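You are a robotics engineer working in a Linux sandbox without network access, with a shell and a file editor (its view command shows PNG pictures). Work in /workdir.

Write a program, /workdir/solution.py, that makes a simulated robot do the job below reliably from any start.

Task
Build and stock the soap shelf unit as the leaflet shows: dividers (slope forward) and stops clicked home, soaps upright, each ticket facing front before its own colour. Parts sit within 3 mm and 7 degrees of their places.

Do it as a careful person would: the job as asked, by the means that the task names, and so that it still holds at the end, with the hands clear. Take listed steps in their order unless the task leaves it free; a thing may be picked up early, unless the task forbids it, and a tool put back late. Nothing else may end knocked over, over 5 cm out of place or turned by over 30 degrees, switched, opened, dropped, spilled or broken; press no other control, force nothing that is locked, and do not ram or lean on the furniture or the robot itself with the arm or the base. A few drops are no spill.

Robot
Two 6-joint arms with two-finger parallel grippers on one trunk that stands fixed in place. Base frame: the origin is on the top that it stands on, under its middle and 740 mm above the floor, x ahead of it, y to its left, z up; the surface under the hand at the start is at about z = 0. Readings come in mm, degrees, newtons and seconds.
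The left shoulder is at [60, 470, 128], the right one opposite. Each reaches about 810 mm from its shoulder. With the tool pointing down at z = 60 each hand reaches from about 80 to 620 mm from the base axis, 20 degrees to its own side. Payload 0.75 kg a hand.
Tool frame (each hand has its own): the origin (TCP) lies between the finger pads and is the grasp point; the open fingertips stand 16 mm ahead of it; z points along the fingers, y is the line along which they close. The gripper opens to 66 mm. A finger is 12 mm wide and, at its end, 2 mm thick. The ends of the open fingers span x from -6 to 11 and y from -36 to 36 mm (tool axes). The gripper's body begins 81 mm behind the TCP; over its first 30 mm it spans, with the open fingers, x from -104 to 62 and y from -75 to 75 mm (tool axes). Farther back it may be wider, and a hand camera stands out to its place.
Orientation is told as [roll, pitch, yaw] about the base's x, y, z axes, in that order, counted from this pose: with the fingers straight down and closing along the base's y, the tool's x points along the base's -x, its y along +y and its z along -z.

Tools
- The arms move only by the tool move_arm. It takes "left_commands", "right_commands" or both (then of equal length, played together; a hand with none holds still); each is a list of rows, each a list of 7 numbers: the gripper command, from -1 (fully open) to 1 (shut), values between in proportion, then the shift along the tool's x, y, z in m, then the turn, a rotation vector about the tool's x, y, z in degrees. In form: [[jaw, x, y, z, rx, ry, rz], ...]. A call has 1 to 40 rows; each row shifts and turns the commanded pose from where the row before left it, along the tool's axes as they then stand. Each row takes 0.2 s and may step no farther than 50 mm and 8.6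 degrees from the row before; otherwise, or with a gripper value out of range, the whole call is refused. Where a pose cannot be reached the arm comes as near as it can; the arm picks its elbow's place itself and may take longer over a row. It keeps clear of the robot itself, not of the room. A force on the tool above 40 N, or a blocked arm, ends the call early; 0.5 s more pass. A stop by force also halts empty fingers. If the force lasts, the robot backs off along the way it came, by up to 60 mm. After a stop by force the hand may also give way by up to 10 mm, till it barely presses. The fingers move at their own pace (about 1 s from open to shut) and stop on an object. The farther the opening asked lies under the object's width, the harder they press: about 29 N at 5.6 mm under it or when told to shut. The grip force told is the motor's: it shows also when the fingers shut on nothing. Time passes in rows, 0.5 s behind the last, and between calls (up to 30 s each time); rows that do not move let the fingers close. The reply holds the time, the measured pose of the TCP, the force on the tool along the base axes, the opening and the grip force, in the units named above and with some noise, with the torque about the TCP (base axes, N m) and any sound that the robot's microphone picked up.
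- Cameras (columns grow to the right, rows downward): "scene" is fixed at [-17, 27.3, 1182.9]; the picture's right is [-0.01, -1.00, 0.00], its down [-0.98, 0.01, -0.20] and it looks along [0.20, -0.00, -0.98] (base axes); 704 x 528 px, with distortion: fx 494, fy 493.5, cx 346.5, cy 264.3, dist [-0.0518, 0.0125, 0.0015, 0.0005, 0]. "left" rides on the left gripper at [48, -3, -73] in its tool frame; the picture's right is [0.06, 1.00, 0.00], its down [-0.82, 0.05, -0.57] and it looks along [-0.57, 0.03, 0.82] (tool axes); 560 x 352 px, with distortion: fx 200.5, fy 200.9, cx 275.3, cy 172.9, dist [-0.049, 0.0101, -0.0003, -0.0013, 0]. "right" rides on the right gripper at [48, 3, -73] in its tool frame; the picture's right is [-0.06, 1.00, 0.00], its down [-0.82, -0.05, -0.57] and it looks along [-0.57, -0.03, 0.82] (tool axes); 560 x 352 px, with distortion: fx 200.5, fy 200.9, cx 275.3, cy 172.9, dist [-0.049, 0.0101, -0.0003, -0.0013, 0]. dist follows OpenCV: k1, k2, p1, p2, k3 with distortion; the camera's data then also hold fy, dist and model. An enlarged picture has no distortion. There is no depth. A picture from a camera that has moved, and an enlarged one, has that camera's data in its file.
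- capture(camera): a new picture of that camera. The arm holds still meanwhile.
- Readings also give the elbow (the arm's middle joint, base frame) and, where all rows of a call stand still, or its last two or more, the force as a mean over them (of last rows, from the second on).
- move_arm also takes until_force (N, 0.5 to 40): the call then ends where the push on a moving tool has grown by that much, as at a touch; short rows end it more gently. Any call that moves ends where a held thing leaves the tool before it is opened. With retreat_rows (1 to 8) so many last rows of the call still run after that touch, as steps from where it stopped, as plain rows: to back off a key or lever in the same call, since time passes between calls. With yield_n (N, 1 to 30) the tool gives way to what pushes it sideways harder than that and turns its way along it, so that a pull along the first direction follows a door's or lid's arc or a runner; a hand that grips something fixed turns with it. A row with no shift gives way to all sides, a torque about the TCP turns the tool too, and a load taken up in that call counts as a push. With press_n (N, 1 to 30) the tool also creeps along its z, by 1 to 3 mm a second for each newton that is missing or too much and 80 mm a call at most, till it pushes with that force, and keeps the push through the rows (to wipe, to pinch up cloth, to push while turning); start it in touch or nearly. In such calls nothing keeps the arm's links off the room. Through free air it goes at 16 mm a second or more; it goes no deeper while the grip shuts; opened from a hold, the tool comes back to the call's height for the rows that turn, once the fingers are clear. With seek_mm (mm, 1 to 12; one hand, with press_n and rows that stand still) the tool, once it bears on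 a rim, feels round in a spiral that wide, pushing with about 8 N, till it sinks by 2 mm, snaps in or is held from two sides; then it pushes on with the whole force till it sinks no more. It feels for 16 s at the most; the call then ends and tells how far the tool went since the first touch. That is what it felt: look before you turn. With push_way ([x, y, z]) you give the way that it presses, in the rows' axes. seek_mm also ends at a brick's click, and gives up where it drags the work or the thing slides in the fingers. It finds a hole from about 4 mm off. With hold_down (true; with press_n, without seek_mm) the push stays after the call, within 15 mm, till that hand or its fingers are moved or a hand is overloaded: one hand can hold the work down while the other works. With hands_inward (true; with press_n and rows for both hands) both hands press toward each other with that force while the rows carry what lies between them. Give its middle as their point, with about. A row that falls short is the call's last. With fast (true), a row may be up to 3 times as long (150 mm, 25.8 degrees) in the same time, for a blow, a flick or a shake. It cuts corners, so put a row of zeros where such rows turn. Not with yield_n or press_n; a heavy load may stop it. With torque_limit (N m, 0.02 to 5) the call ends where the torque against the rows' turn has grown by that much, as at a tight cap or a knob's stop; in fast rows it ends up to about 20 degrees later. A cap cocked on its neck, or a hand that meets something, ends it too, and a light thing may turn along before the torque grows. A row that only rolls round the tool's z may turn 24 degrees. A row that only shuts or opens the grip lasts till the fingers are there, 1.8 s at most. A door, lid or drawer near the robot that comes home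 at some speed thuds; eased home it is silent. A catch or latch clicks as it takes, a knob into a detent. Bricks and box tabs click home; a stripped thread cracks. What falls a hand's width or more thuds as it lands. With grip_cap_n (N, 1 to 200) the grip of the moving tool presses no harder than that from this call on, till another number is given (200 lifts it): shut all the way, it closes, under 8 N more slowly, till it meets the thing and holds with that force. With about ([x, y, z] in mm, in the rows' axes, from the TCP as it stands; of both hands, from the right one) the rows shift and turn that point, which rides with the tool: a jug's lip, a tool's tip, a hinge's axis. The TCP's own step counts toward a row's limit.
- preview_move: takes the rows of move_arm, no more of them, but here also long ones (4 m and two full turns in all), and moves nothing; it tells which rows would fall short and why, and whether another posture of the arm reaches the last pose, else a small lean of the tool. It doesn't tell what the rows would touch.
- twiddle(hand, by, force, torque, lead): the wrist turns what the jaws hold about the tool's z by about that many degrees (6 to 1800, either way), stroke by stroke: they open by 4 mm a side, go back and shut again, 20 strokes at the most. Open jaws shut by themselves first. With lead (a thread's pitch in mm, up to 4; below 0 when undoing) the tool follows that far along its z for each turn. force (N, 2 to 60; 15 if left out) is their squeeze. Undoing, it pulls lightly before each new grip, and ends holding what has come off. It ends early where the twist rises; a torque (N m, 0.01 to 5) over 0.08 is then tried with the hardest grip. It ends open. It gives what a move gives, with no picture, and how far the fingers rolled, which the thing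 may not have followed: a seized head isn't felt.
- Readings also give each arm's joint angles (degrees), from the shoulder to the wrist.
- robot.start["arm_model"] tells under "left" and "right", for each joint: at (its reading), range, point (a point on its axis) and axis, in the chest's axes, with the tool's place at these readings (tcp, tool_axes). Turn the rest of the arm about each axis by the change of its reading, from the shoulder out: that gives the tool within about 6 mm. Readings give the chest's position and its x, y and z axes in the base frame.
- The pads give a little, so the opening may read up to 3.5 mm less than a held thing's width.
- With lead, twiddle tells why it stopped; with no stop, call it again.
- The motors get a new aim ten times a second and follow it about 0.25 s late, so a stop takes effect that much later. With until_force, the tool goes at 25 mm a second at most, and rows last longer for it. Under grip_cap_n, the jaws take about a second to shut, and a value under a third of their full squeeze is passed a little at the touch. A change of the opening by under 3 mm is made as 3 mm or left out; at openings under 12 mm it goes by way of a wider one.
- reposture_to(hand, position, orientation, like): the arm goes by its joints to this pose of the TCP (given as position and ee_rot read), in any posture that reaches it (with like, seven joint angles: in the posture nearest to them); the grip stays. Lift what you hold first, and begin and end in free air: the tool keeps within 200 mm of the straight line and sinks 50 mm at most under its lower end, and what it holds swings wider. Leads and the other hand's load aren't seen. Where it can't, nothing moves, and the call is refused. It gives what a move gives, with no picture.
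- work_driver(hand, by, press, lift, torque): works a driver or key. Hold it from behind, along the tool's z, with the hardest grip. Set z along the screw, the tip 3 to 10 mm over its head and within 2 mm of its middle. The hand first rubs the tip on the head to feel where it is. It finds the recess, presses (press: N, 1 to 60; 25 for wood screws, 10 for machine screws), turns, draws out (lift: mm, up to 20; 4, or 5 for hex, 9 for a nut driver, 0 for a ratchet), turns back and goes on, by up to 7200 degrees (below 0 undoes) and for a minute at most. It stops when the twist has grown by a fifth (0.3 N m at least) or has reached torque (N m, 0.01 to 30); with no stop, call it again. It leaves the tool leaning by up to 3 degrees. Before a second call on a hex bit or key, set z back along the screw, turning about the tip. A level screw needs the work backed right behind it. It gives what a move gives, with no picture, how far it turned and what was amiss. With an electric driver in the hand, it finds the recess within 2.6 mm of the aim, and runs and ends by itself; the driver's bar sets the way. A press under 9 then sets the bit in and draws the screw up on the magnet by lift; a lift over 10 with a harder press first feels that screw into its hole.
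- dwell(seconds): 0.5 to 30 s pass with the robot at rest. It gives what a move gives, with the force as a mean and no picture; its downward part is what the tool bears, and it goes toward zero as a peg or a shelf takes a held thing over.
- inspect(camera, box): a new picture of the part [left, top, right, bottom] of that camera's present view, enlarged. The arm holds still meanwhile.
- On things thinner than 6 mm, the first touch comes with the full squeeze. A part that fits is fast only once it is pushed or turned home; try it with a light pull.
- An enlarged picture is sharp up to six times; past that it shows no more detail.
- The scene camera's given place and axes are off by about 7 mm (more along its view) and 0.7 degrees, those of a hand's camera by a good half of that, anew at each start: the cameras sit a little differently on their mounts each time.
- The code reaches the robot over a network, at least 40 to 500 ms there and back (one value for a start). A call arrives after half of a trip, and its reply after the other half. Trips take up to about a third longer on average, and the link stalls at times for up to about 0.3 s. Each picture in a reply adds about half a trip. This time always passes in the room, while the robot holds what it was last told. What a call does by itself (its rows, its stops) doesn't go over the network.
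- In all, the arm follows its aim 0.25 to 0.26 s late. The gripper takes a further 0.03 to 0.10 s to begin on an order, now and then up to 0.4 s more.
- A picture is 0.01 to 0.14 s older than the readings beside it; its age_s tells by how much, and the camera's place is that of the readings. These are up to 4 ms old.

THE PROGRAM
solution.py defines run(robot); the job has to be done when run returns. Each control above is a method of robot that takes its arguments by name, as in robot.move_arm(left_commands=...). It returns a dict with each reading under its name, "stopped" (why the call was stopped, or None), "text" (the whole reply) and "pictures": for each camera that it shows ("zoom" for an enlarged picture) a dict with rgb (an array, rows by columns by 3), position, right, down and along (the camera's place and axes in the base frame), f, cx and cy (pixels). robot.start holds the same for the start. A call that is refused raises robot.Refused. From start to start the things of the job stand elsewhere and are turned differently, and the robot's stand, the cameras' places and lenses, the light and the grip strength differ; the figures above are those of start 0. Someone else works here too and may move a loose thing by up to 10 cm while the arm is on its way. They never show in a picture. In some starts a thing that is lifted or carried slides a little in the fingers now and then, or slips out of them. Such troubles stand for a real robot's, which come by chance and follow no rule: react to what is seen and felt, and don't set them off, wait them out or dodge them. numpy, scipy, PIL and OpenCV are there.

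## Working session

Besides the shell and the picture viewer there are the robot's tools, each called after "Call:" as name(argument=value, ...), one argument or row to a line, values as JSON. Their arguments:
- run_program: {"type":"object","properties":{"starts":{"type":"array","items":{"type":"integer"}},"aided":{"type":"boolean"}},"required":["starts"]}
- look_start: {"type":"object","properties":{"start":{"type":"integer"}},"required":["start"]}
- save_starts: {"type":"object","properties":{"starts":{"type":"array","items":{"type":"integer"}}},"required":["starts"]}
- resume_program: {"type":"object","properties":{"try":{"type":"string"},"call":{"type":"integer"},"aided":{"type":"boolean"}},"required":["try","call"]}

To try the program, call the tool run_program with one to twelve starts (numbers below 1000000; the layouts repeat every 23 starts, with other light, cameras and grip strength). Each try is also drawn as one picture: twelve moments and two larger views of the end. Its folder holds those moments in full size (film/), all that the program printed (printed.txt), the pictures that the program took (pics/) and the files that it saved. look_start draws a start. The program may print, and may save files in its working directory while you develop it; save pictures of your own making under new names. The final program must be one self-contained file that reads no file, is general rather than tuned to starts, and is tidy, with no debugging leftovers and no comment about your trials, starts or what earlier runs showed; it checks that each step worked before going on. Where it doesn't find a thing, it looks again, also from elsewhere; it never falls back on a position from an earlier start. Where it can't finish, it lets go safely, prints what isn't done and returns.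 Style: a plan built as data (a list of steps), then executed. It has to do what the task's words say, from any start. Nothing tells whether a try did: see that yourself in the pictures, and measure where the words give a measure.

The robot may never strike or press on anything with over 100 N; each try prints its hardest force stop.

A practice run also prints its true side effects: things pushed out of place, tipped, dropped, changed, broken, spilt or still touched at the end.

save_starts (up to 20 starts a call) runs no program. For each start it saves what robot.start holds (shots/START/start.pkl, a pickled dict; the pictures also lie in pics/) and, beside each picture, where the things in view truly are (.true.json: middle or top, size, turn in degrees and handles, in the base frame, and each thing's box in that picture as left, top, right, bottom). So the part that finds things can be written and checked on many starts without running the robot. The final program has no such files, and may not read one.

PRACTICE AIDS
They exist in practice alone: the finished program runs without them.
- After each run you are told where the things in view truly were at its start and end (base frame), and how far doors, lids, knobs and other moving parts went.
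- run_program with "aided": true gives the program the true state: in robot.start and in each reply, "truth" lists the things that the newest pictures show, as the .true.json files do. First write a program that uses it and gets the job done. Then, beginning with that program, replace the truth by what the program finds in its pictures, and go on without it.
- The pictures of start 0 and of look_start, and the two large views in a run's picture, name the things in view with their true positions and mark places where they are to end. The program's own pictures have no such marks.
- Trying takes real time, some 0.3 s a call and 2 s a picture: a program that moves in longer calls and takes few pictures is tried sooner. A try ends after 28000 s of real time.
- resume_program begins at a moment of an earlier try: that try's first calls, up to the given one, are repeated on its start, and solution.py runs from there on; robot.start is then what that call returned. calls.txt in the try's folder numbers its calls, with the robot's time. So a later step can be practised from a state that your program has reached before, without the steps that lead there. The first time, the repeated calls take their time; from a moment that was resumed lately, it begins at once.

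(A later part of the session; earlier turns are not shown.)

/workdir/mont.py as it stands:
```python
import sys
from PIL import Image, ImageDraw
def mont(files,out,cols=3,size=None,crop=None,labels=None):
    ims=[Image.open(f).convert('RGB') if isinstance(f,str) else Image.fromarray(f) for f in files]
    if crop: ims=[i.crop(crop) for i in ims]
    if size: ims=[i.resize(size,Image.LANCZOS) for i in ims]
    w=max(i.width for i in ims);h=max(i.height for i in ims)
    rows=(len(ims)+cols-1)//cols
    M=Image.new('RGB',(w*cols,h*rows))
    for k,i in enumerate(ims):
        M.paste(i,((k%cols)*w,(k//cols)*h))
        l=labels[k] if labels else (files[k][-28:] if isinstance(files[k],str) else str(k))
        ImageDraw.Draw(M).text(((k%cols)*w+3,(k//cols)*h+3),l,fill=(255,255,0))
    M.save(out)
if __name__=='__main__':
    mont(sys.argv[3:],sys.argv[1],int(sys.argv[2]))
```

```bash
cd /workdir; cat src/i_planning.py src/j_handling.py
```

```text
# ---------------------------------------------------------------- choosing hands, grips and ways

@dataclass(frozen=True, eq=False)
class Grip:
    """A way to hold a part by its top: the width held, how far down, the openings before and after, the squeeze."""
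    yaw: float
    width: float
    depth: float
    approach: float
    release: float
    newtons: float
    cost: float
    tool: np.ndarray = None

    def holds(self, width):
        return max(self.width - 4, 0.7) < width < self.width + 2


@dataclass(frozen=True, eq=False)
class Place:
    """Where a part is to stand. It comes in by the points of its way (x, z) and is lined up at the second;
    where it is held up, it is tried at further offsets (x, y)."""
    holder: str
    pose: np.ndarray
    way: tuple
    offsets: tuple


@dataclass(frozen=True, eq=False)
class Hop:
    part: Part
    side: str
    grip: Grip
    place: Place
    half_turns: int
    cost: float


def spot_of(place):
    return (place.holder, *np.round(place.pose[:2, 3]))


TILTS = (-32, -24, -16, -10, -5, 0, 5, 10, 16, 24, 32, 40)
ONTO_TABLE = ((0, 40), (0, 16), (0, 2)), ((0, 0),)


@functools.cache
def grips_for(shape):
    """Grips on a part's top: across a plate's faces, or either way across a soap, which is squeezed gently."""
    if shape.kind == "soap":
        kinds = [Grip(0, shape.length, 17, WIDEST, shape.length + 5, 11, 0.0), Grip(0, shape.length, 6, 61, shape.length + 3, 11, 2.0),
                 Grip(90, shape.thickness, 17, 48, shape.thickness + 7, 11, 0.6)]
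    else:
        kinds = [Grip(90, shape.thickness, 22 if shape is DIVIDER else 14, 16, 13, 200, 0.0)]
    # Leaned away from its camera, the hand sees no side of what it holds.
    return [replace(kind, tool=tool_at((shape.height - kind.depth) * UP, kind.yaw + about, tilt) @ frame(-PINCH),
                    cost=kind.cost + (tilt / 16) ** 2 + min(max(-tilt, 0) / 5, 3) * (0.9 if shape.kind == "soap" else 0.3))
            for kind, about, tilt in itertools.product(kinds, (0, 180), TILTS)]


def posture_cost(arm, tool, rise, firm):
    """How ill a tool frame, and the same one raised, suits an arm; inf beyond its reach. A stretched arm pushes askew."""
    span = max(arm.span(tool) + 4, arm.span(raised(tool, rise)))
    if span > arm.LONGEST:
        return np.inf
    q = arm.survey.joints(arm.side, tool)
    spare = min(np.min(q - JOINT_LOW), np.min(JOINT_HIGH - q), q[4] - 20)
    stretch = (max(span - 570, 0) / 25) ** 2 + firm * (max(arm.span(tool) - 545, 0) / 11) ** 2
    return np.inf if spare < 6 else stretch + max(25 - spare, 0) / 15 + (q[5] / 150) ** 2


def crowding_cost(obstacles, tool, opening):
    """How near the hand comes to other things; inf where it would touch."""
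    tips = obstacles.clearance(moved(tool, fingers(opening, FINGER[:1])), 5.0)
    rest = obstacles.clearance(moved(tool, fingers(opening, FINGER[1:])), 12.0) - 4
    body = obstacles.clearance([(solid, tool) for solid in HAND_BODY], 24.0) - 8
    spare = min(tips / 5, rest / 8, body / 16)
    return np.inf if spare < 0 else 4 * (1 - spare) ** 2


class Planner:
    """Chooses the next carry toward a place: straight there, or to a halt from which it can be gripped anew."""

    RELAY = 7.0

    def __init__(self, room):
        self.room = room
        self.mishaps = collections.Counter()

    def costs(self, part, pose, rise, taking, firm=False):
        """The cost of each hand and grip that a part is or could be in, while it stands at a frame in the room."""
        obstacles, costs = self.room.obstacles(part), {}
        holds = itertools.product(SIDES, grips_for(part.shape))
        for side, grip in [(part.holder, self.room.arms[part.holder].grip)] if part.holder in SIDES else holds:
            cost = posture_cost(self.room.arms[side], pose @ grip.tool, rise, firm)
            if cost < np.inf:
                cost += crowding_cost(obstacles, pose @ grip.tool, grip.approach if taking else grip.release)
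            if cost < np.inf:
                costs[side, grip] = cost + grip.cost / 2
        return costs

    def arrivals(self, part, place, firm=False):
        """The costs at a place, for each way round that the part may go there."""
        pose = self.room.frame_of(place.holder) @ place.pose
        return [self.costs(part, pose @ flat(0, 0, 180 * half_turns), place.way[1][1], False, firm)
                for half_turns in range(2 if part.shape.kind == "soap" else 1)]

    def best_hop(self, part, place, departures, arrivals):
        hops = [Hop(part, *key, place, half_turns, departures[key] + cost + 3 * (self.mishaps[part, key[0]] + self.mishaps[key]))
                for half_turns, costs in enumerate(arrivals) for key, cost in costs.items() if key in departures]
        return min(hops, key=lambda hop: hop.cost, default=None)

    def halts_for(self, part, slots):
        """Where a part can change hands: a plate in a free slot, a soap on a free spot between the arms."""
        if part.shape.kind != "soap":
            return slots
        obstacles = self.room.obstacles(part)
        spots = [flat(x, y) for x in range(110, 260, 25) for y in range(-180, 121, 30)]
        gaps = [obstacles.clearance(placed(part.shape, raised(spot, 1)), 45.0) for spot in spots]
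        worth = [room - abs(spot[1, 3]) / 6 - abs(spot[0, 3] - 150) / 10 if room > 14 else -np.inf for spot, room in zip(spots, gaps)]
        return [Place("table", spots[i] @ flat(0, 0, yaw), *ONTO_TABLE) for i in np.argsort(worth)[::-1][:4]
                if worth[i] > -np.inf for yaw in (0, 90)]

    def next_hop(self, parts, place, halts):
        """The first carry of the cheapest way to bring one of the parts to a place."""
        departures = {part: self.costs(part, self.room.pose_of(part), 15, True) for part in parts}
        arrivals = {part: self.arrivals(part, place, part.shape.clicks) for part in parts}
        hops = [self.best_hop(part, place, departures[part], arrivals[part]) for part in parts]
        if min((hop.cost for hop in hops if hop), default=np.inf) > self.RELAY:
            for part in parts:
                for halt in self.halts_for(part, halts):
                    first = self.best_hop(part, halt, departures[part], self.arrivals(part, halt))
                    if first:
                        onward = self.costs(part, self.room.frame_of(halt.holder) @ halt.pose, 15, True)
                        second = self.best_hop(part, place, onward, arrivals[part])
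                        hops.append(second and replace(first, cost=first.cost + second.cost + self.RELAY))
        if not any(hops):
            raise Trouble("no hand reaches both the part and its place")
        return min(filter(None, hops), key=lambda hop: hop.cost)

    def onward_hop(self, arm, place, halts):
        """The best carry for a part already in a hand: to its place, or else to a halt."""
        part, hops = arm.load, []
        for each in [place] + self.halts_for(part, halts):
            arrivals = self.arrivals(part, each, each is place and part.shape.clicks)
            surplus = self.RELAY * (each is not place) + 5 * self.mishaps[part, spot_of(each)]
            hops.append(self.best_hop(part, each, {(arm.side, arm.grip): surplus}, arrivals))
        if not any(hops):
            raise Trouble(f"there is no place to put a {part.shape.kind}")
        return min(filter(None, hops), key=lambda hop: hop.cost)

    def route(self, arm, goal):
        """Joint angles up, across as low as is clear of everything, and down to a tool frame."""
        obstacles, start = self.room.obstacles(), arm.tool
        bodies = hand(max(arm.width, arm.opening)) + self.room.bodies_on(arm.side)
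        heights = [apply(tool, arm.point)[2] for tool in (start, goal)]
        best = (-np.inf, None)
        lowest = min(heights) if distance(start, goal) < 80 else max(min(heights), SOAPS["green"].height + 20)
        for level in np.arange(lowest, max(*heights, 220) + 30, 15):
            up, over = (raised(tool, max(level - height, 0)) for tool, height in zip((start, goal), heights))
            a, b = arm.joints(up), arm.joints(over)
            count = int(max(distance(up, over) / 15, np.abs(b - a).max() / 8)) + 1
            room = 18.0
            for q in np.linspace(a, b, count + 1):
                tool = self.room.survey.tool(arm.side, q)
                room = min(obstacles.clearance(moved(tool, bodies), room), apply(tool, arm.point)[2] - 10)
                if room <= best[0]:
                    break
            if room > best[0] + 1:
                best = (room, arm.line([up], 20) + [a, b, b] + arm.line([goal], 25, over))
            if best[0] >= 17:
                break
        return best[1]
# ---------------------------------------------------------------- taking and putting

def squared(held, width_axis):
    """A held part's frame in the tool, with the faces that the fingers press on set true between them."""
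    across = held[:3, width_axis] * np.sign(held[1, width_axis])
    true = twist(np.r_[0, 0, 0, np.degrees(np.cross(across, (0, 1, 0)))])
    held = frame(PINCH) @ true @ frame(-PINCH) @ held
    return shifted(held, (0, -held[1, 3], 0))


class Handler:
    """Moves the hands about and picks parts up, looking before each grip."""

    VIEWS = ((0, 70, 140, -80, 10), (-20, 80, 125, 0, 0), (-30, 70, 125, -45, 20))
    AT_GRIP = (0.9, 0.9, 1.6, 1.3, 1.3, 0.8)

    def __init__(self, room, planner):
        self.room, self.planner = room, planner

    def travel(self, arm, goal):
        for other in self.room.arms.values():
            if other is not arm or not arm.aim_known:
                other.park()
        arm.follow(self.planner.route(arm, goal))

    def calibrate(self, arm):
        """Learn how an arm and its camera truly stand from a few views of the base."""
        for number, (x, y, z, yaw, tilt) in enumerate(self.VIEWS):
            self.travel(arm, tool_at(self.room.frame_of("base")[:3, 3] + (x, y * arm.outward, z), yaw * arm.outward, tilt))
            if number == 0:
                self.room.first_look(arm.side)
            else:
                self.room.look(arm.side, "base")

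    def locate(self, arm, part, doubt):
        """A standing part's frame as the hand's camera sees it; a soap may be off by some mm of doubt."""
        if part.holder in FIXTURES:
            holder, picture = self.room.look(arm.side, part.holder)
        else:
            holder, picture = HERE, self.room.capture(arm.side)
        if part.shape.kind == "soap":
            fit = self.room.fit_part(arm.side, picture, part, spread((doubt, doubt, 1.2), (0.15, 0.15, doubt)), holder @ part.pose)
            if fit.share < 0.4:
                self.room.lose(part)
                raise Trouble("a soap is not where it was")
            part.pose = raised(levelled(inverse(holder) @ fit.pose), part.pose[2, 3])
            return raised(holder @ part.pose, (fit.pose - holder @ part.pose)[2, 3])
        return holder @ part.pose

    def take(self, hop):
        arm, part, grip = self.room.arms[hop.side], hop.part, hop.grip
        above = grip.depth + 12
        arm.opening = grip.approach
        self.travel(arm, raised(self.room.pose_of(part) @ grip.tool, above + 16))
        tool = self.locate(arm, part, 6 if part.holder == "table" else 2) @ grip.tool
        arm.go(raised(tool, above))
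        tool = self.locate(arm, part, 2.5) @ grip.tool
        arm.settle(raised(tool, above), (1.5, 1.5, 3, 1.5, 1.5, 1.5))
        arm.go(tool, step=8)
        pose = self.locate(arm, part, 1)
        arm.settle(pose @ grip.tool, self.AT_GRIP)
        tool = arm.tool
        arm.set_jaw(0, grip_cap_n=grip.newtons)
        if not grip.holds(arm.width):
            self.room.lose(part)
            raise Trouble(f"the fingers missed a {part.shape.kind}")
        if part.holder in FIXTURES:
            self.room.survey.loosen(part.holder, *((1.5, 0.5) if part.holder == "rack" else (0.3, 0.15)))
        part.holder, part.home, arm.load, arm.grip = arm.side, False, part, grip
        part.pose = squared(inverse(tool) @ pose, int(grip.width == part.shape.length))
        arm.go(raised(tool, 8), raised(tool, 18), step=6, free=False)
        self.check_grip(arm)

    def check_grip(self, arm):
        """Make sure that the part is still held."""
        part = arm.load
        if not arm.grip.holds(arm.width):
            self.room.lose(part)
            raise Trouble(f"a {part.shape.kind} slipped out")

    def check_seat(self, arm, wide):
        """See how the part sits in the fingers. If it has swivelled far, the carry has to be planned anew."""
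        self.check_grip(arm)
        part, mount = arm.load, self.room.survey.mount(arm.side)
        picture = self.room.zoom(arm.side, wide, apply(inverse(mount) @ part.pose, part.shape.solids[0].corners), 22)
        fit = self.room.fit_held(arm.side, picture)
        if fit.proof < 0.35 and part.shape.kind == "soap":
            fits = [self.room.fit_held(arm.side, wide, swivel) for swivel in range(-60, 61, 8)]
            fit = max(fits, key=lambda fit: fit.proof * min(fit.seen, 80))
        if fit.proof > 0.5:
            part.pose = fit.pose
        if np.linalg.norm(untwist(arm.grip.tool @ part.pose)[3:]) > 10:
            arm.grip = replace(arm.grip, tool=inverse(part.pose))
            raise Trouble(f"a {part.shape.kind} has swivelled in the fingers")


class Placing:
    """One go at standing a held part in a place."""

    PUSHES = (12, 18, 24, 30, 36)
    AT_GATE = (1.1, 1.1, 2.5, 1.0, 1.0, 0.7)
    AT_REST = (1.2, 1.0, 2.5, 1.5, 1.5, 1.5)

    def __init__(self, handler, hop, final):
        self.handler, self.room, self.final = handler, handler.room, final
        self.arm, self.part, self.place = self.room.arms[hop.side], hop.part, hop.place
        self.about = flat(0, 0, 180 * hop.half_turns)
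        self.holder, self.offset = self.room.frame_of(hop.place.holder), (0, 0)

    def tool(self, x, z):
        """The tool's frame with the part at a point of its way."""
        return self.holder @ self.place.pose @ flat(*self.offset) @ frame((x, 0, z)) @ self.about @ inverse(self.part.pose)

    def height(self):
        return -self.arm.miss(self.tool(0, 0))[2]

    def look(self):
        self.handler.check_grip(self.arm)
        if self.place.holder not in FIXTURES:
            return self.room.capture(self.arm.side)
        self.holder, picture = self.room.look(self.arm.side, self.place.holder)
        return picture

    def feel_to(self, x, z):
        """Make a move that something may hold up."""
        with contextlib.suppress(Trouble):
            self.arm.go(self.tool(x, z), step=5, free=False)
        if not self.arm.clicked:
            self.handler.check_grip(self.arm)

    def feel_top(self):
        """Touch the fixture beside the slot, to learn how far the plate stands out of the fingers."""
        top = FIXTURES[self.place.holder].corners[:, 2].max() - self.place.pose[2, 3]
        self.offset = (-7 if self.part.shape is BACK_STOP else 7, 0)
        self.arm.go(self.tool(*self.place.way[1]))
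        self.feel_to(0, top - 2)
        self.arm.push(5)
        slide = self.height() - top
        self.part.pose = self.part.pose @ frame((0, 0, -slide))
        self.feel_to(*self.place.way[1])

    def seat_plate(self):
        """Enter the slot; a plate that has to click is pushed, harder each time, until it does."""
        arm, click = self.arm, self.final and self.part.shape.clicks
        self.feel_to(*self.place.way[-1])
        if self.height() > 3.5 or self.final:
            arm.push(5)
        for newtons in self.PUSHES if click else ():
            if arm.clicked or self.height() > 5.5:
                break
            arm.push(newtons)
        entered = self.height() < 3.5
        arm.push(0)
        return arm.clicked or (entered and not click)

    def lower_soap(self):
        """Go down stage by stage, as long as nothing holds the soap up."""
        for x, z in self.place.way[2:]:
            self.feel_to(x, z)
            self.look()
            if self.height() > z + 4.5:
                return False
        self.offset = (0, 0)
        self.arm.settle(self.tool(*self.place.way[-1]), self.AT_REST, free=False)
        self.feel_to(self.place.way[-1][0], -1.5)
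        return self.height() < 6

    def lead_in(self):
        start, gate = self.place.way[:2]
        soap = self.part.shape.kind == "soap"
        self.handler.travel(self.arm, self.tool(*start))
        self.handler.check_seat(self.arm, self.look())
        self.arm.go(self.tool(*start), self.tool(*gate))
        self.arm.sounds.clear()
        for number, offset in enumerate(self.place.offsets):
            self.handler.check_seat(self.arm, self.look())
            if number == 1 and not soap:
                self.feel_top()
            self.offset = offset
            self.arm.settle(self.tool(*gate), self.AT_GATE)
            if self.lower_soap() if soap else self.seat_plate():
                return
            self.feel_to(*gate)
        raise Trouble(f"a {self.part.shape.kind} does not go into its place")

    def carry_out(self):
        """Stand the part in its place, let go, and look at it."""
        arm, part = self.arm, self.part
        self.lead_in()
        arm.set_jaw(arm.grip.release)
        part.holder, part.pose, arm.load = self.place.holder, self.place.pose @ self.about, None
        part.home = arm.clicked or self.final
        if part.holder in FIXTURES:
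            self.room.survey.loosen(part.holder, 0.3, 0.15)
        tool = arm.tool
        arm.go(raised(tool, 14), raised(tool, arm.grip.depth + 22), step=8, free=False)
        self.handler.locate(arm, part, 2)
        part.home &= distance(part.pose, self.place.pose) < 2.8
```

```bash
cd /workdir; cat src/k_job.py exp/trace.py dev.py
```

```text
# ---------------------------------------------------------------- the job

@dataclass(frozen=True, eq=False)
class Step:
    """One part of the leaflet: its name, its shape and its place in the base."""
    name: str
    shape: Shape
    place: Place


AROUND_SLOT = ((0, 0), (0, 0), (0, 2), (0, -2), (1.5, 0), (-1.5, 0), (0, 4), (0, -4), (0, 0))
AROUND_LANE = ((0, 0), (-1.5, 0), (-1.5, 2), (-1.5, -2), (-3.5, 0), (1.5, 0))
INTO_FRONT_ROW = ((6, 68), (5, 59), (5, 40), (4, 15), (-0.3, 2))
INTO_BACK_ROW = ((14, 70), (-2, 60), (-2, 42), (-0.8, 22), (0, 2))
FRONT_SOAP_X, BACK_SOAP_X = -12.2, 16.5


def slot(x, y, yaw, start):
    return Place("base", flat(x, y, yaw, SLOT_FLOOR), ((0, start), (0, 18), (0, 2.5)), AROUND_SLOT)


def shelf(x, y, way):
    return Place("base", flat(x, y, 0, DECK), way, AROUND_LANE)


# The slots fill from the right, so that a free one is left in which a part can change hands.
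# The middle soaps come last, so that only they have to be gripped between neighbours.
FROM_RIGHT = list(zip(COLOURS, LANES))[::-1]
MIDDLE_LAST = sorted(FROM_RIGHT, key=lambda lane: lane[1] == 0)
PLAN = [
    *(Step(f"divider {n} from the right", DIVIDER, slot(DIVIDER_X, y, 90, 36)) for n, y in enumerate(DIVIDER_YS[::-1], 1)),
    *(Step(f"front stop of the {colour} lane", FRONT_STOP, slot(FRONT_STOP_X, y, 0, 60)) for colour, y in FROM_RIGHT),
    *(Step(f"back stop of the {colour} lane", BACK_STOP, slot(BACK_STOP_X, y, 0, 70)) for colour, y in FROM_RIGHT),
    *(Step(f"{colour} ticket", TICKETS[colour], slot(TICKET_X, y, 0, 36)) for colour, y in FROM_RIGHT),
    *(Step(f"front {colour} soap", SOAPS[colour], shelf(FRONT_SOAP_X, y, INTO_FRONT_ROW)) for colour, y in MIDDLE_LAST),
    *(Step(f"back {colour} soap", SOAPS[colour], shelf(BACK_SOAP_X, y, INTO_BACK_ROW)) for colour, y in MIDDLE_LAST),
]

RACK_SLOTS = [(part.shape.kind, Place("rack", part.pose, ((0, 68), (0, 17), (0, 2)), AROUND_SLOT)) for part in racked_parts()]
SLOTS = [(step.shape.kind, step.place) for step in PLAN] + RACK_SLOTS


class Job:
    """Works through the plan."""

    ATTEMPTS = 8

    def __init__(self, robot):
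        self.room = Room(robot)
        self.planner = Planner(self.room)
        self.handler = Handler(self.room, self.planner)
        self.trouble = None

    def park(self):
        for arm in self.room.arms.values():
            arm.park()

    def prepare(self):
        self.park()
        self.room.find_fixtures()
        for side in ("right", "left"):
            self.handler.calibrate(self.room.arms[side])
        self.park()
        self.room.find_soaps("scene")

    def recover(self):
        """Free the empty hands, draw back, and look at the whole bench anew."""
        for arm in self.room.arms.values():
            if arm.load:
                arm.set_jaw(0)
                with contextlib.suppress(Trouble):
                    self.handler.check_grip(arm)
            if arm.load is None and arm.opening == 0:
                arm.set_jaw(arm.width + 12)
        self.park()
        self.room.find_fixtures()
        self.room.find_soaps("scene")

    def occupant(self, place):
        return next((part for part in self.room.parts if part.holder == place.holder and distance(part.pose, place.pose) < 8), None)

    def done(self, step):
        part = self.occupant(step.place)
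        return part is not None and part.home

    def choose_hop(self, step):
        halts = [place for kind, place in SLOTS if kind == step.shape.kind and place is not step.place and not self.occupant(place)]
        for arm in self.room.arms.values():
            if arm.load:
                return self.planner.onward_hop(arm, step.place, halts)
        if step.shape.kind == "soap":
            self.park()
        self.room.find_soaps("scene")
        standing = self.occupant(step.place)
        parts = [standing] if standing else [part for part in self.room.parts
                                             if part.shape is step.shape and part.holder in HOLDERS and not part.home]
        parts = [part for part in parts if part.holder == "base"] or parts
        if not parts:
            raise Trouble(f"no {step.shape.kind} was found")
        return self.planner.next_hop(parts, step.place, halts)

    def advance(self, step):
        """Make one carry toward a step."""
        hop = self.choose_hop(step)
        try:
            if hop.part.holder != hop.side:
                self.handler.take(hop)
            Placing(self.handler, hop, hop.place is step.place).carry_out()
        except Trouble:
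            self.planner.mishaps.update([(hop.part, hop.side), (hop.side, hop.grip), (hop.part, spot_of(hop.place))])
            raise

    def carry_out(self, step):
        for _ in range(self.ATTEMPTS):
            if self.done(step):
                break
            try:
                if self.trouble:
                    self.recover()
                self.trouble = None
                self.advance(step)
            except Trouble as trouble:
                self.trouble = trouble
        return self.done(step)


def run(robot):
    job = Job(robot)
    job.prepare()
    for step in PLAN:
        job.carry_out(step)
    job.park()
import pickle as _pk, time as _tm, traceback as _tb
_LOG=open('log.txt','w');_STATE={'n':0,'t':0.0,'job':None,'log':[],'truth':None}
def say(*a):
    _LOG.write('%4d %5.0f '%(_STATE['n'],_STATE['t'])+' '.join(np.array2string(np.round(np.asarray(x,float),1)+0.0,precision=1,suppress_small=True,max_line_width=200) if isinstance(x,np.ndarray) else f'{x:.2f}' if isinstance(x,float) else str(x) for x in a)+'\n');_LOG.flush()
def _shape(s): return next((n for n,v in dict(DIVIDER=DIVIDER,FRONT_STOP=FRONT_STOP,BACK_STOP=BACK_STOP,**{'T'+k:v for k,v in TICKETS.items()},**{'S'+k:v for k,v in SOAPS.items()}).items() if v is s))
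def _snap():
    j=_STATE['job']
    if j is None: return None
    R=j.room
    return dict(values=R.survey.values.copy(),doubt=R.survey.doubt.astype(np.float32),fixtures=set(R.survey.fixtures),parts=[(_shape(p.shape),p.holder,p.pose.copy(),p.home) for p in R.parts],arms={s:dict(q=a.q.copy(),aim=a.aim.copy(),width=a.width,opening=a.opening,leads=a.leads.copy(),grip=a.grip and dict(a.grip.__dict__)) for s,a in R.arms.items()})
class Recorder:
    def __init__(s,r): s._r=r;s.start=r.start;s.Refused=r.Refused;s._add('start',{},r.start)
    def _add(s,name,k,r):
        c=dict(r)
        if isinstance(c.get('pictures'),dict): c['pictures']={n:{a:b for a,b in p.items() if a!='rgb'} for n,p in c['pictures'].items()}
        _STATE['t']=c.get('time',_STATE['t']);_STATE['truth']=c.get('truth') or _STATE['truth']
        if name=='move_arm':
            if r['stopped'] or r.get('heard') or 'out of reach' in r['text']: say('  !!',r['stopped'],r.get('heard'),[l for l in r['text'].split('\n') if 'reach' in l or 'short' in l])
            c.pop('text');k={a:(np.array(b,np.float32) if 'commands' in a else b) for a,b in k.items()}
        _STATE['log'].append((name,k,c,_snap() if name!='move_arm' else None))
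    def __getattr__(s,name):
        f=getattr(s._r,name)
        def g(**k):
            r=f(**k);_STATE['n']+=1;s._add(name,k,r);return r
        return g
def _wrap(cls,name,after=None,before=None):
    if not hasattr(cls,name): return
    f=getattr(cls,name)
    def g(*a,**k):
        c=before(*a,**k) if before else None
        try: r=f(*a,**k)
        except Trouble as e:
            if not getattr(e,'said',0): say('TROUBLE',name,e);e.said=1
            raise
        if after: after(r,c,*a,**k)
        return r
    setattr(cls,name,g)
def _gname(g,shape):
    return '%d/%.0f/%.0f'%(g.width,g.depth,math.degrees(math.asin(-g.tool[2,0])))+' yaw %.0f'%yaw_of(g.tool@frame((0,0,0),DOWN))
def _true(part,R,pose=None):
    T=_STATE['truth']
    if not T: return ''
    c=apply(R.pose_of(part) if pose is None else R.frame_of(part.holder)@pose,(0,0,part.shape.height/2));m=min((t for t in T if part.shape.kind in t['name']),key=lambda t:np.linalg.norm(t['centre']-c),default=None)
    return '' if m is None or np.linalg.norm(m['centre']-c)>40 else 'true-believed %s yaw %s tilt %s'%(np.round(m['centre']-c,1),m['yaw'],m['tilt'])
_wrap(Job,'__init__',lambda r,c,j,*a:_STATE.update(job=j))
_wrap(Job,'carry_out',lambda r,c,j,s:say('STEP END',s.name,r),lambda j,s:say('STEP',s.name))
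_wrap(Planner,'next_hop',lambda h,c,p,*a,**k:say('HOP',h.side,h.part.holder,h.part.pose[:2,3],'->',h.place.holder,h.place.pose[:2,3],_gname(h.grip,h.part.shape),float(h.cost)))
_wrap(Room,'fit_fixture',lambda f,c,R,cam,p,n,*a:say('  fit',cam,n,untwist(inverse(R.survey.predict(cam,p,n)[0])@f.pose),f.seen,float(f.share)))
_wrap(Room,'fit_part',lambda f,c,R,cam,p,part,d,pose=None,**k:say('  part' if part.holder not in SIDES else '  hold %.1f'%R.arms[cam].width,part.shape.kind,untwist(inverse(R.pose_of(part) if pose is None else pose)@f.pose),f.seen,float(f.share),_true(part,R)))
_wrap(Room,'fit_fingers',lambda f,c,R,s,w:say('  fingers',s,f.seen,f.share,R.survey.mount(s)[:3,3]))
_wrap(Room,'find_soaps',lambda f,c,R,*a,**k:say('soaps',[(_shape(p.shape)[1],*p.pose[:2,3].round().astype(int).tolist(),round(yaw_of(p.pose))) for p in R.parts if p.holder=='table']))
_wrap(Arm,'settle',lambda r,c,a,t,*x,**k:say('  settle',_STATE['n']-c[1],c[0],'->',a.miss(t)),lambda a,t,*x,**k:(a.miss(t),_STATE['n']))
_wrap(Arm,'go',lambda r,c,a,*t,**k:say('  go',a.miss(t[-1])))
_wrap(Handler,'travel',lambda r,c,h,a,t:say('  travel',a.miss(t)))
_wrap(Arm,'push',lambda r,c,a,n:say('  push',n,untwist(inverse(c)@a.tool),np.array(a.reply[a.side+'_ft_force'])),lambda a,n:a.tool)
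_wrap(Arm,'set_jaw',lambda r,c,a,o,**k:say('  jaw',o,a.width,a.reply[a.side+'_gripper_force'],untwist(inverse(c)@a.tool)),lambda a,o,**k:a.tool)
_wrap(Handler,'take',lambda r,c,h,hop:say('  held',untwist(hop.grip.tool@hop.part.pose)))
_wrap(Room,'fit_held',lambda f,c,R,side,p,sw=0:sw or say('  hold %.1f'%R.arms[side].width,R.arms[side].load.shape.kind,untwist(inverse(R.arms[side].load.pose)@f.pose),f.seen,float(f.proof),_true(R.arms[side].load,R,f.pose)))
_wrap(Room,'lose',None,lambda R,p:say('LOSE',_shape(p.shape),p.holder,R.pose_of(p)[:3,3]))
_wrap(Placing,'feel_top',lambda r,c,p:say('  felt',untwist(inverse(c)@p.part.pose)),lambda p:p.part.pose)
_wrap(Placing,'seat_plate',lambda r,c,p:say('  seat',r,p.offset,float(p.height())))
_wrap(Placing,'lower_soap',lambda r,c,p:say('  seat',r,p.offset,float(p.height())))
_wrap(Placing,'carry_out',lambda r,c,p:say('  put',untwist(inverse(p.place.pose)@p.part.pose)))
_wrap(Job,'advance');_wrap(Job,'recover',None,lambda j:say('RECOVER'))
_wrap(Planner,'onward_hop',lambda h,c,p,*a,**k:say('ONWARD',h.side,'->',h.place.holder,h.place.pose[:2,3]))
_run=run
def run(robot):
    t0=_tm.time()
    try: _run(Recorder(robot))
    except Exception: say(_tb.format_exc());print(_tb.format_exc()[-400:])
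    finally:
        say('END real %.0f cpu %.0f'%(_tm.time()-t0,_tm.process_time()));_STATE['log'].append(('end',{},{},_snap()));_pk.dump(_STATE['log'],open('log.pkl','wb'))
import json, pickle, numpy as np, cv2
from PIL import Image
from mont import mont
np.set_printoptions(precision=2,suppress=True,linewidth=160)
def loadpic(p):
    p=p.replace('.png','')
    d=json.load(open(p+'.json')); d['rgb']=np.array(Image.open(p+'.png').convert('RGB')); return d
def proj(d,P):
    P=np.asarray(P,float)
    R=np.array([d['right'],d['down'],d['along']]); q=(P-np.array(d['position']))@R.T
    x=q[...,0]/q[...,2];y=q[...,1]/q[...,2]
    if 'dist' in d:
        k1,k2,p1,p2,k3=d['dist'];r=x*x+y*y;s=1+k1*r+k2*r*r
        x,y=x*s+2*p1*x*y+p2*(r+2*x*x),y*s+p1*(r+2*y*y)+2*p2*x*y
    return np.stack([d['f']*x+d['cx'],d.get('fy',d['f'])*y+d['cy']],-1)
def back(d,uv,z):
    uv=np.asarray(uv,float);R=np.array([d['right'],d['down'],d['along']])
    r=np.stack([(uv[...,0]-d['cx'])/d['f'],(uv[...,1]-d['cy'])/d['f'],np.ones(uv.shape[:-1])],-1)@R
    p=np.array(d['position']);return p+r*((z-p[2])/r[...,2])[...,None]
def rect(d,c,yaw,z,hx,hy,s):
    a=np.radians(yaw);xs=np.arange(hx,-hx,-1/s);ys=np.arange(hy,-hy,-1/s)
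    X,Y=np.meshgrid(xs,ys,indexing='ij')
    P=np.stack([c[0]+X*np.cos(a)-Y*np.sin(a),c[1]+X*np.sin(a)+Y*np.cos(a),np.full_like(X,z)],-1)
    uv=proj(d,P).astype(np.float32)
    return cv2.remap(d['rgb'],uv[...,0],uv[...,1],cv2.INTER_CUBIC)
import glob
def lastrun(n=1): return sorted(glob.glob('/workdir/runs/*'))[-n]
def loadlog(d):
    if isinstance(d,int): d=glob.glob('/workdir/runs/%03d_*'%d)[0]
    return pickle.load(open(d+'/log.pkl','rb'))
def picof(e,name=None):
    ps=e[2]['pictures'];p=dict(ps[name] if name else list(ps.values())[0])
    p['rgb']=cv2.imdecode(np.frombuffer(p['rgb'],np.uint8),1);return p
def overlay(p,pose,model,scenery=(),screens=(),scale=2,gain=None,img=None,col=(0,255,0)):
    import lib
    e=lib.visible_edges(p,pose,list(model),list(scenery),list(screens))
    if img is None:
        im=p.rgb.astype(float);g=gain or 130/np.percentile(im,75);im=np.clip(im*g,0,255).astype(np.uint8)
        im=cv2.resize(im,None,fx=scale,fy=scale,interpolation=cv2.INTER_CUBIC)
    else: im=img
    for u in p.project(lib.apply(pose,e.points)):
        u=(u+.5)*scale-.5
        cv2.circle(im,(int(u[0]*16),int(u[1]*16)),10,col,-1,cv2.LINE_AA,4)
    return im
def rd(r,h):
    import lib
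    return lib.frame(r[h+'_position'],lib.Rotation.from_euler('xyz',r[h+'_ee_rot'],degrees=True).as_matrix()@lib.DOWN)
class Run:
    """restore the program's state at a picture call"""
    def __init__(s,d):
        s.d=sorted(glob.glob('/workdir/runs/%s*'%d))[0];s.L=pickle.load(open(s.d+'/log.pkl','rb'));fs=sorted((f for f in glob.glob(s.d+'/pics/*.png') if '/000_' not in f),key=lambda f:int(f.split('/')[-1].split('_')[0]));s.files=dict(zip(s.pics(),fs));assert len(fs)==len(s.pics()),(len(fs),len(s.pics()))
    def pic(s,n,name=None):
        import lib
        ps=s.L[n][2]['pictures'];name=name or list(ps)[0];p=dict(ps[name]);p['rgb']=np.array(Image.open(s.files[n] if n else '%s/pics/000_%s.png'%(s.d,name)).convert('RGB'));return p
    def cam(s,n): return s.L[n][1]['camera']
    def room(s,n):
        import lib
        st=dict(s.L[0][2]);st['pictures']={k:s.pic(0,k) for k in st['pictures']}
        R=lib.Room(type('F',(),dict(start=st)));S=s.L[n][3]
        R.survey.values=S['values'].copy();R.survey.doubt=S['doubt'].astype(float);R.survey.fixtures=S['fixtures'];R.survey.fold()
        sh=lambda k:lib.TICKETS[k[1:]] if k[0]=='T' else lib.SOAPS[k[1:]] if k[0]=='S' else getattr(lib,k)
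        R.parts=[lib.Part(sh(k),h,p.copy(),home) for k,h,p,home in S['parts']]
        for h,a in R.arms.items():
            for k,v in S['arms'][h].items(): setattr(a,k,v)
            a.grip=a.grip and lib.Grip(**a.grip)
            a.load=next((p for p in R.parts if p.holder==h),None)
        if S['fixtures']: R.surroundings=lib.keep_outs(R.frame_of('base'),R.frame_of('rack'))
        return R
    def pics(s): return [i for i,e in enumerate(s.L) if e[0] in('capture','inspect')]
def show(p,pose,model,scenery=(),screens=(),scale=1.5,img=None,size=None):
    import lib
    if size: scale=size/max(p.size)
    e=lib.visible_edges(p,pose,list(model),list(scenery),list(screens))
    if img is None:
        im=p.rgb.astype(float);g=150/np.percentile(im,80);img=cv2.resize(np.clip(im*g,0,255).astype(np.uint8),None,fx=scale,fy=scale,interpolation=cv2.INTER_CUBIC)
    if len(e.points)==0: return img
    px,nm,off,rise=lib.edge_responses(p,pose,e,1.5);f,st=lib.edge_peaks(off,rise,1.5);blur=0.25+0.1*p.focal[0]/lib.apply(pose,e.points)[:,2]
    for u,g in zip(px,(abs(f)<2.5*blur)&(st>.08)):
        u=(u+.5)*scale-.5;cv2.circle(img,(int(u[0]*16),int(u[1]*16)),11,(0,255,0) if g else (255,0,0),-1,cv2.LINE_AA,4)
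    return img
def showall(r,n,scale=1.3,size=None):
    import lib
    R=r.room(n);p=lib.Picture(r.pic(n));c=r.cam(n);V=lib.inverse(R.survey.camera(c,p));held=R.bodies([c]) if c in R.arms else []
    scr=lib.moved(lib.inverse(R.survey.mount(c)),lib.fingers(R.arms[c].width)) if c in R.arms else []
    if held: held=lib.moved(lib.inverse(V)@lib.inverse(R.survey.mount(c)),R.bodies_on(c))
    return show(p,V,R.bodies()+held,[(lib.TABLE,lib.HERE)],scr,scale,size=size)
```

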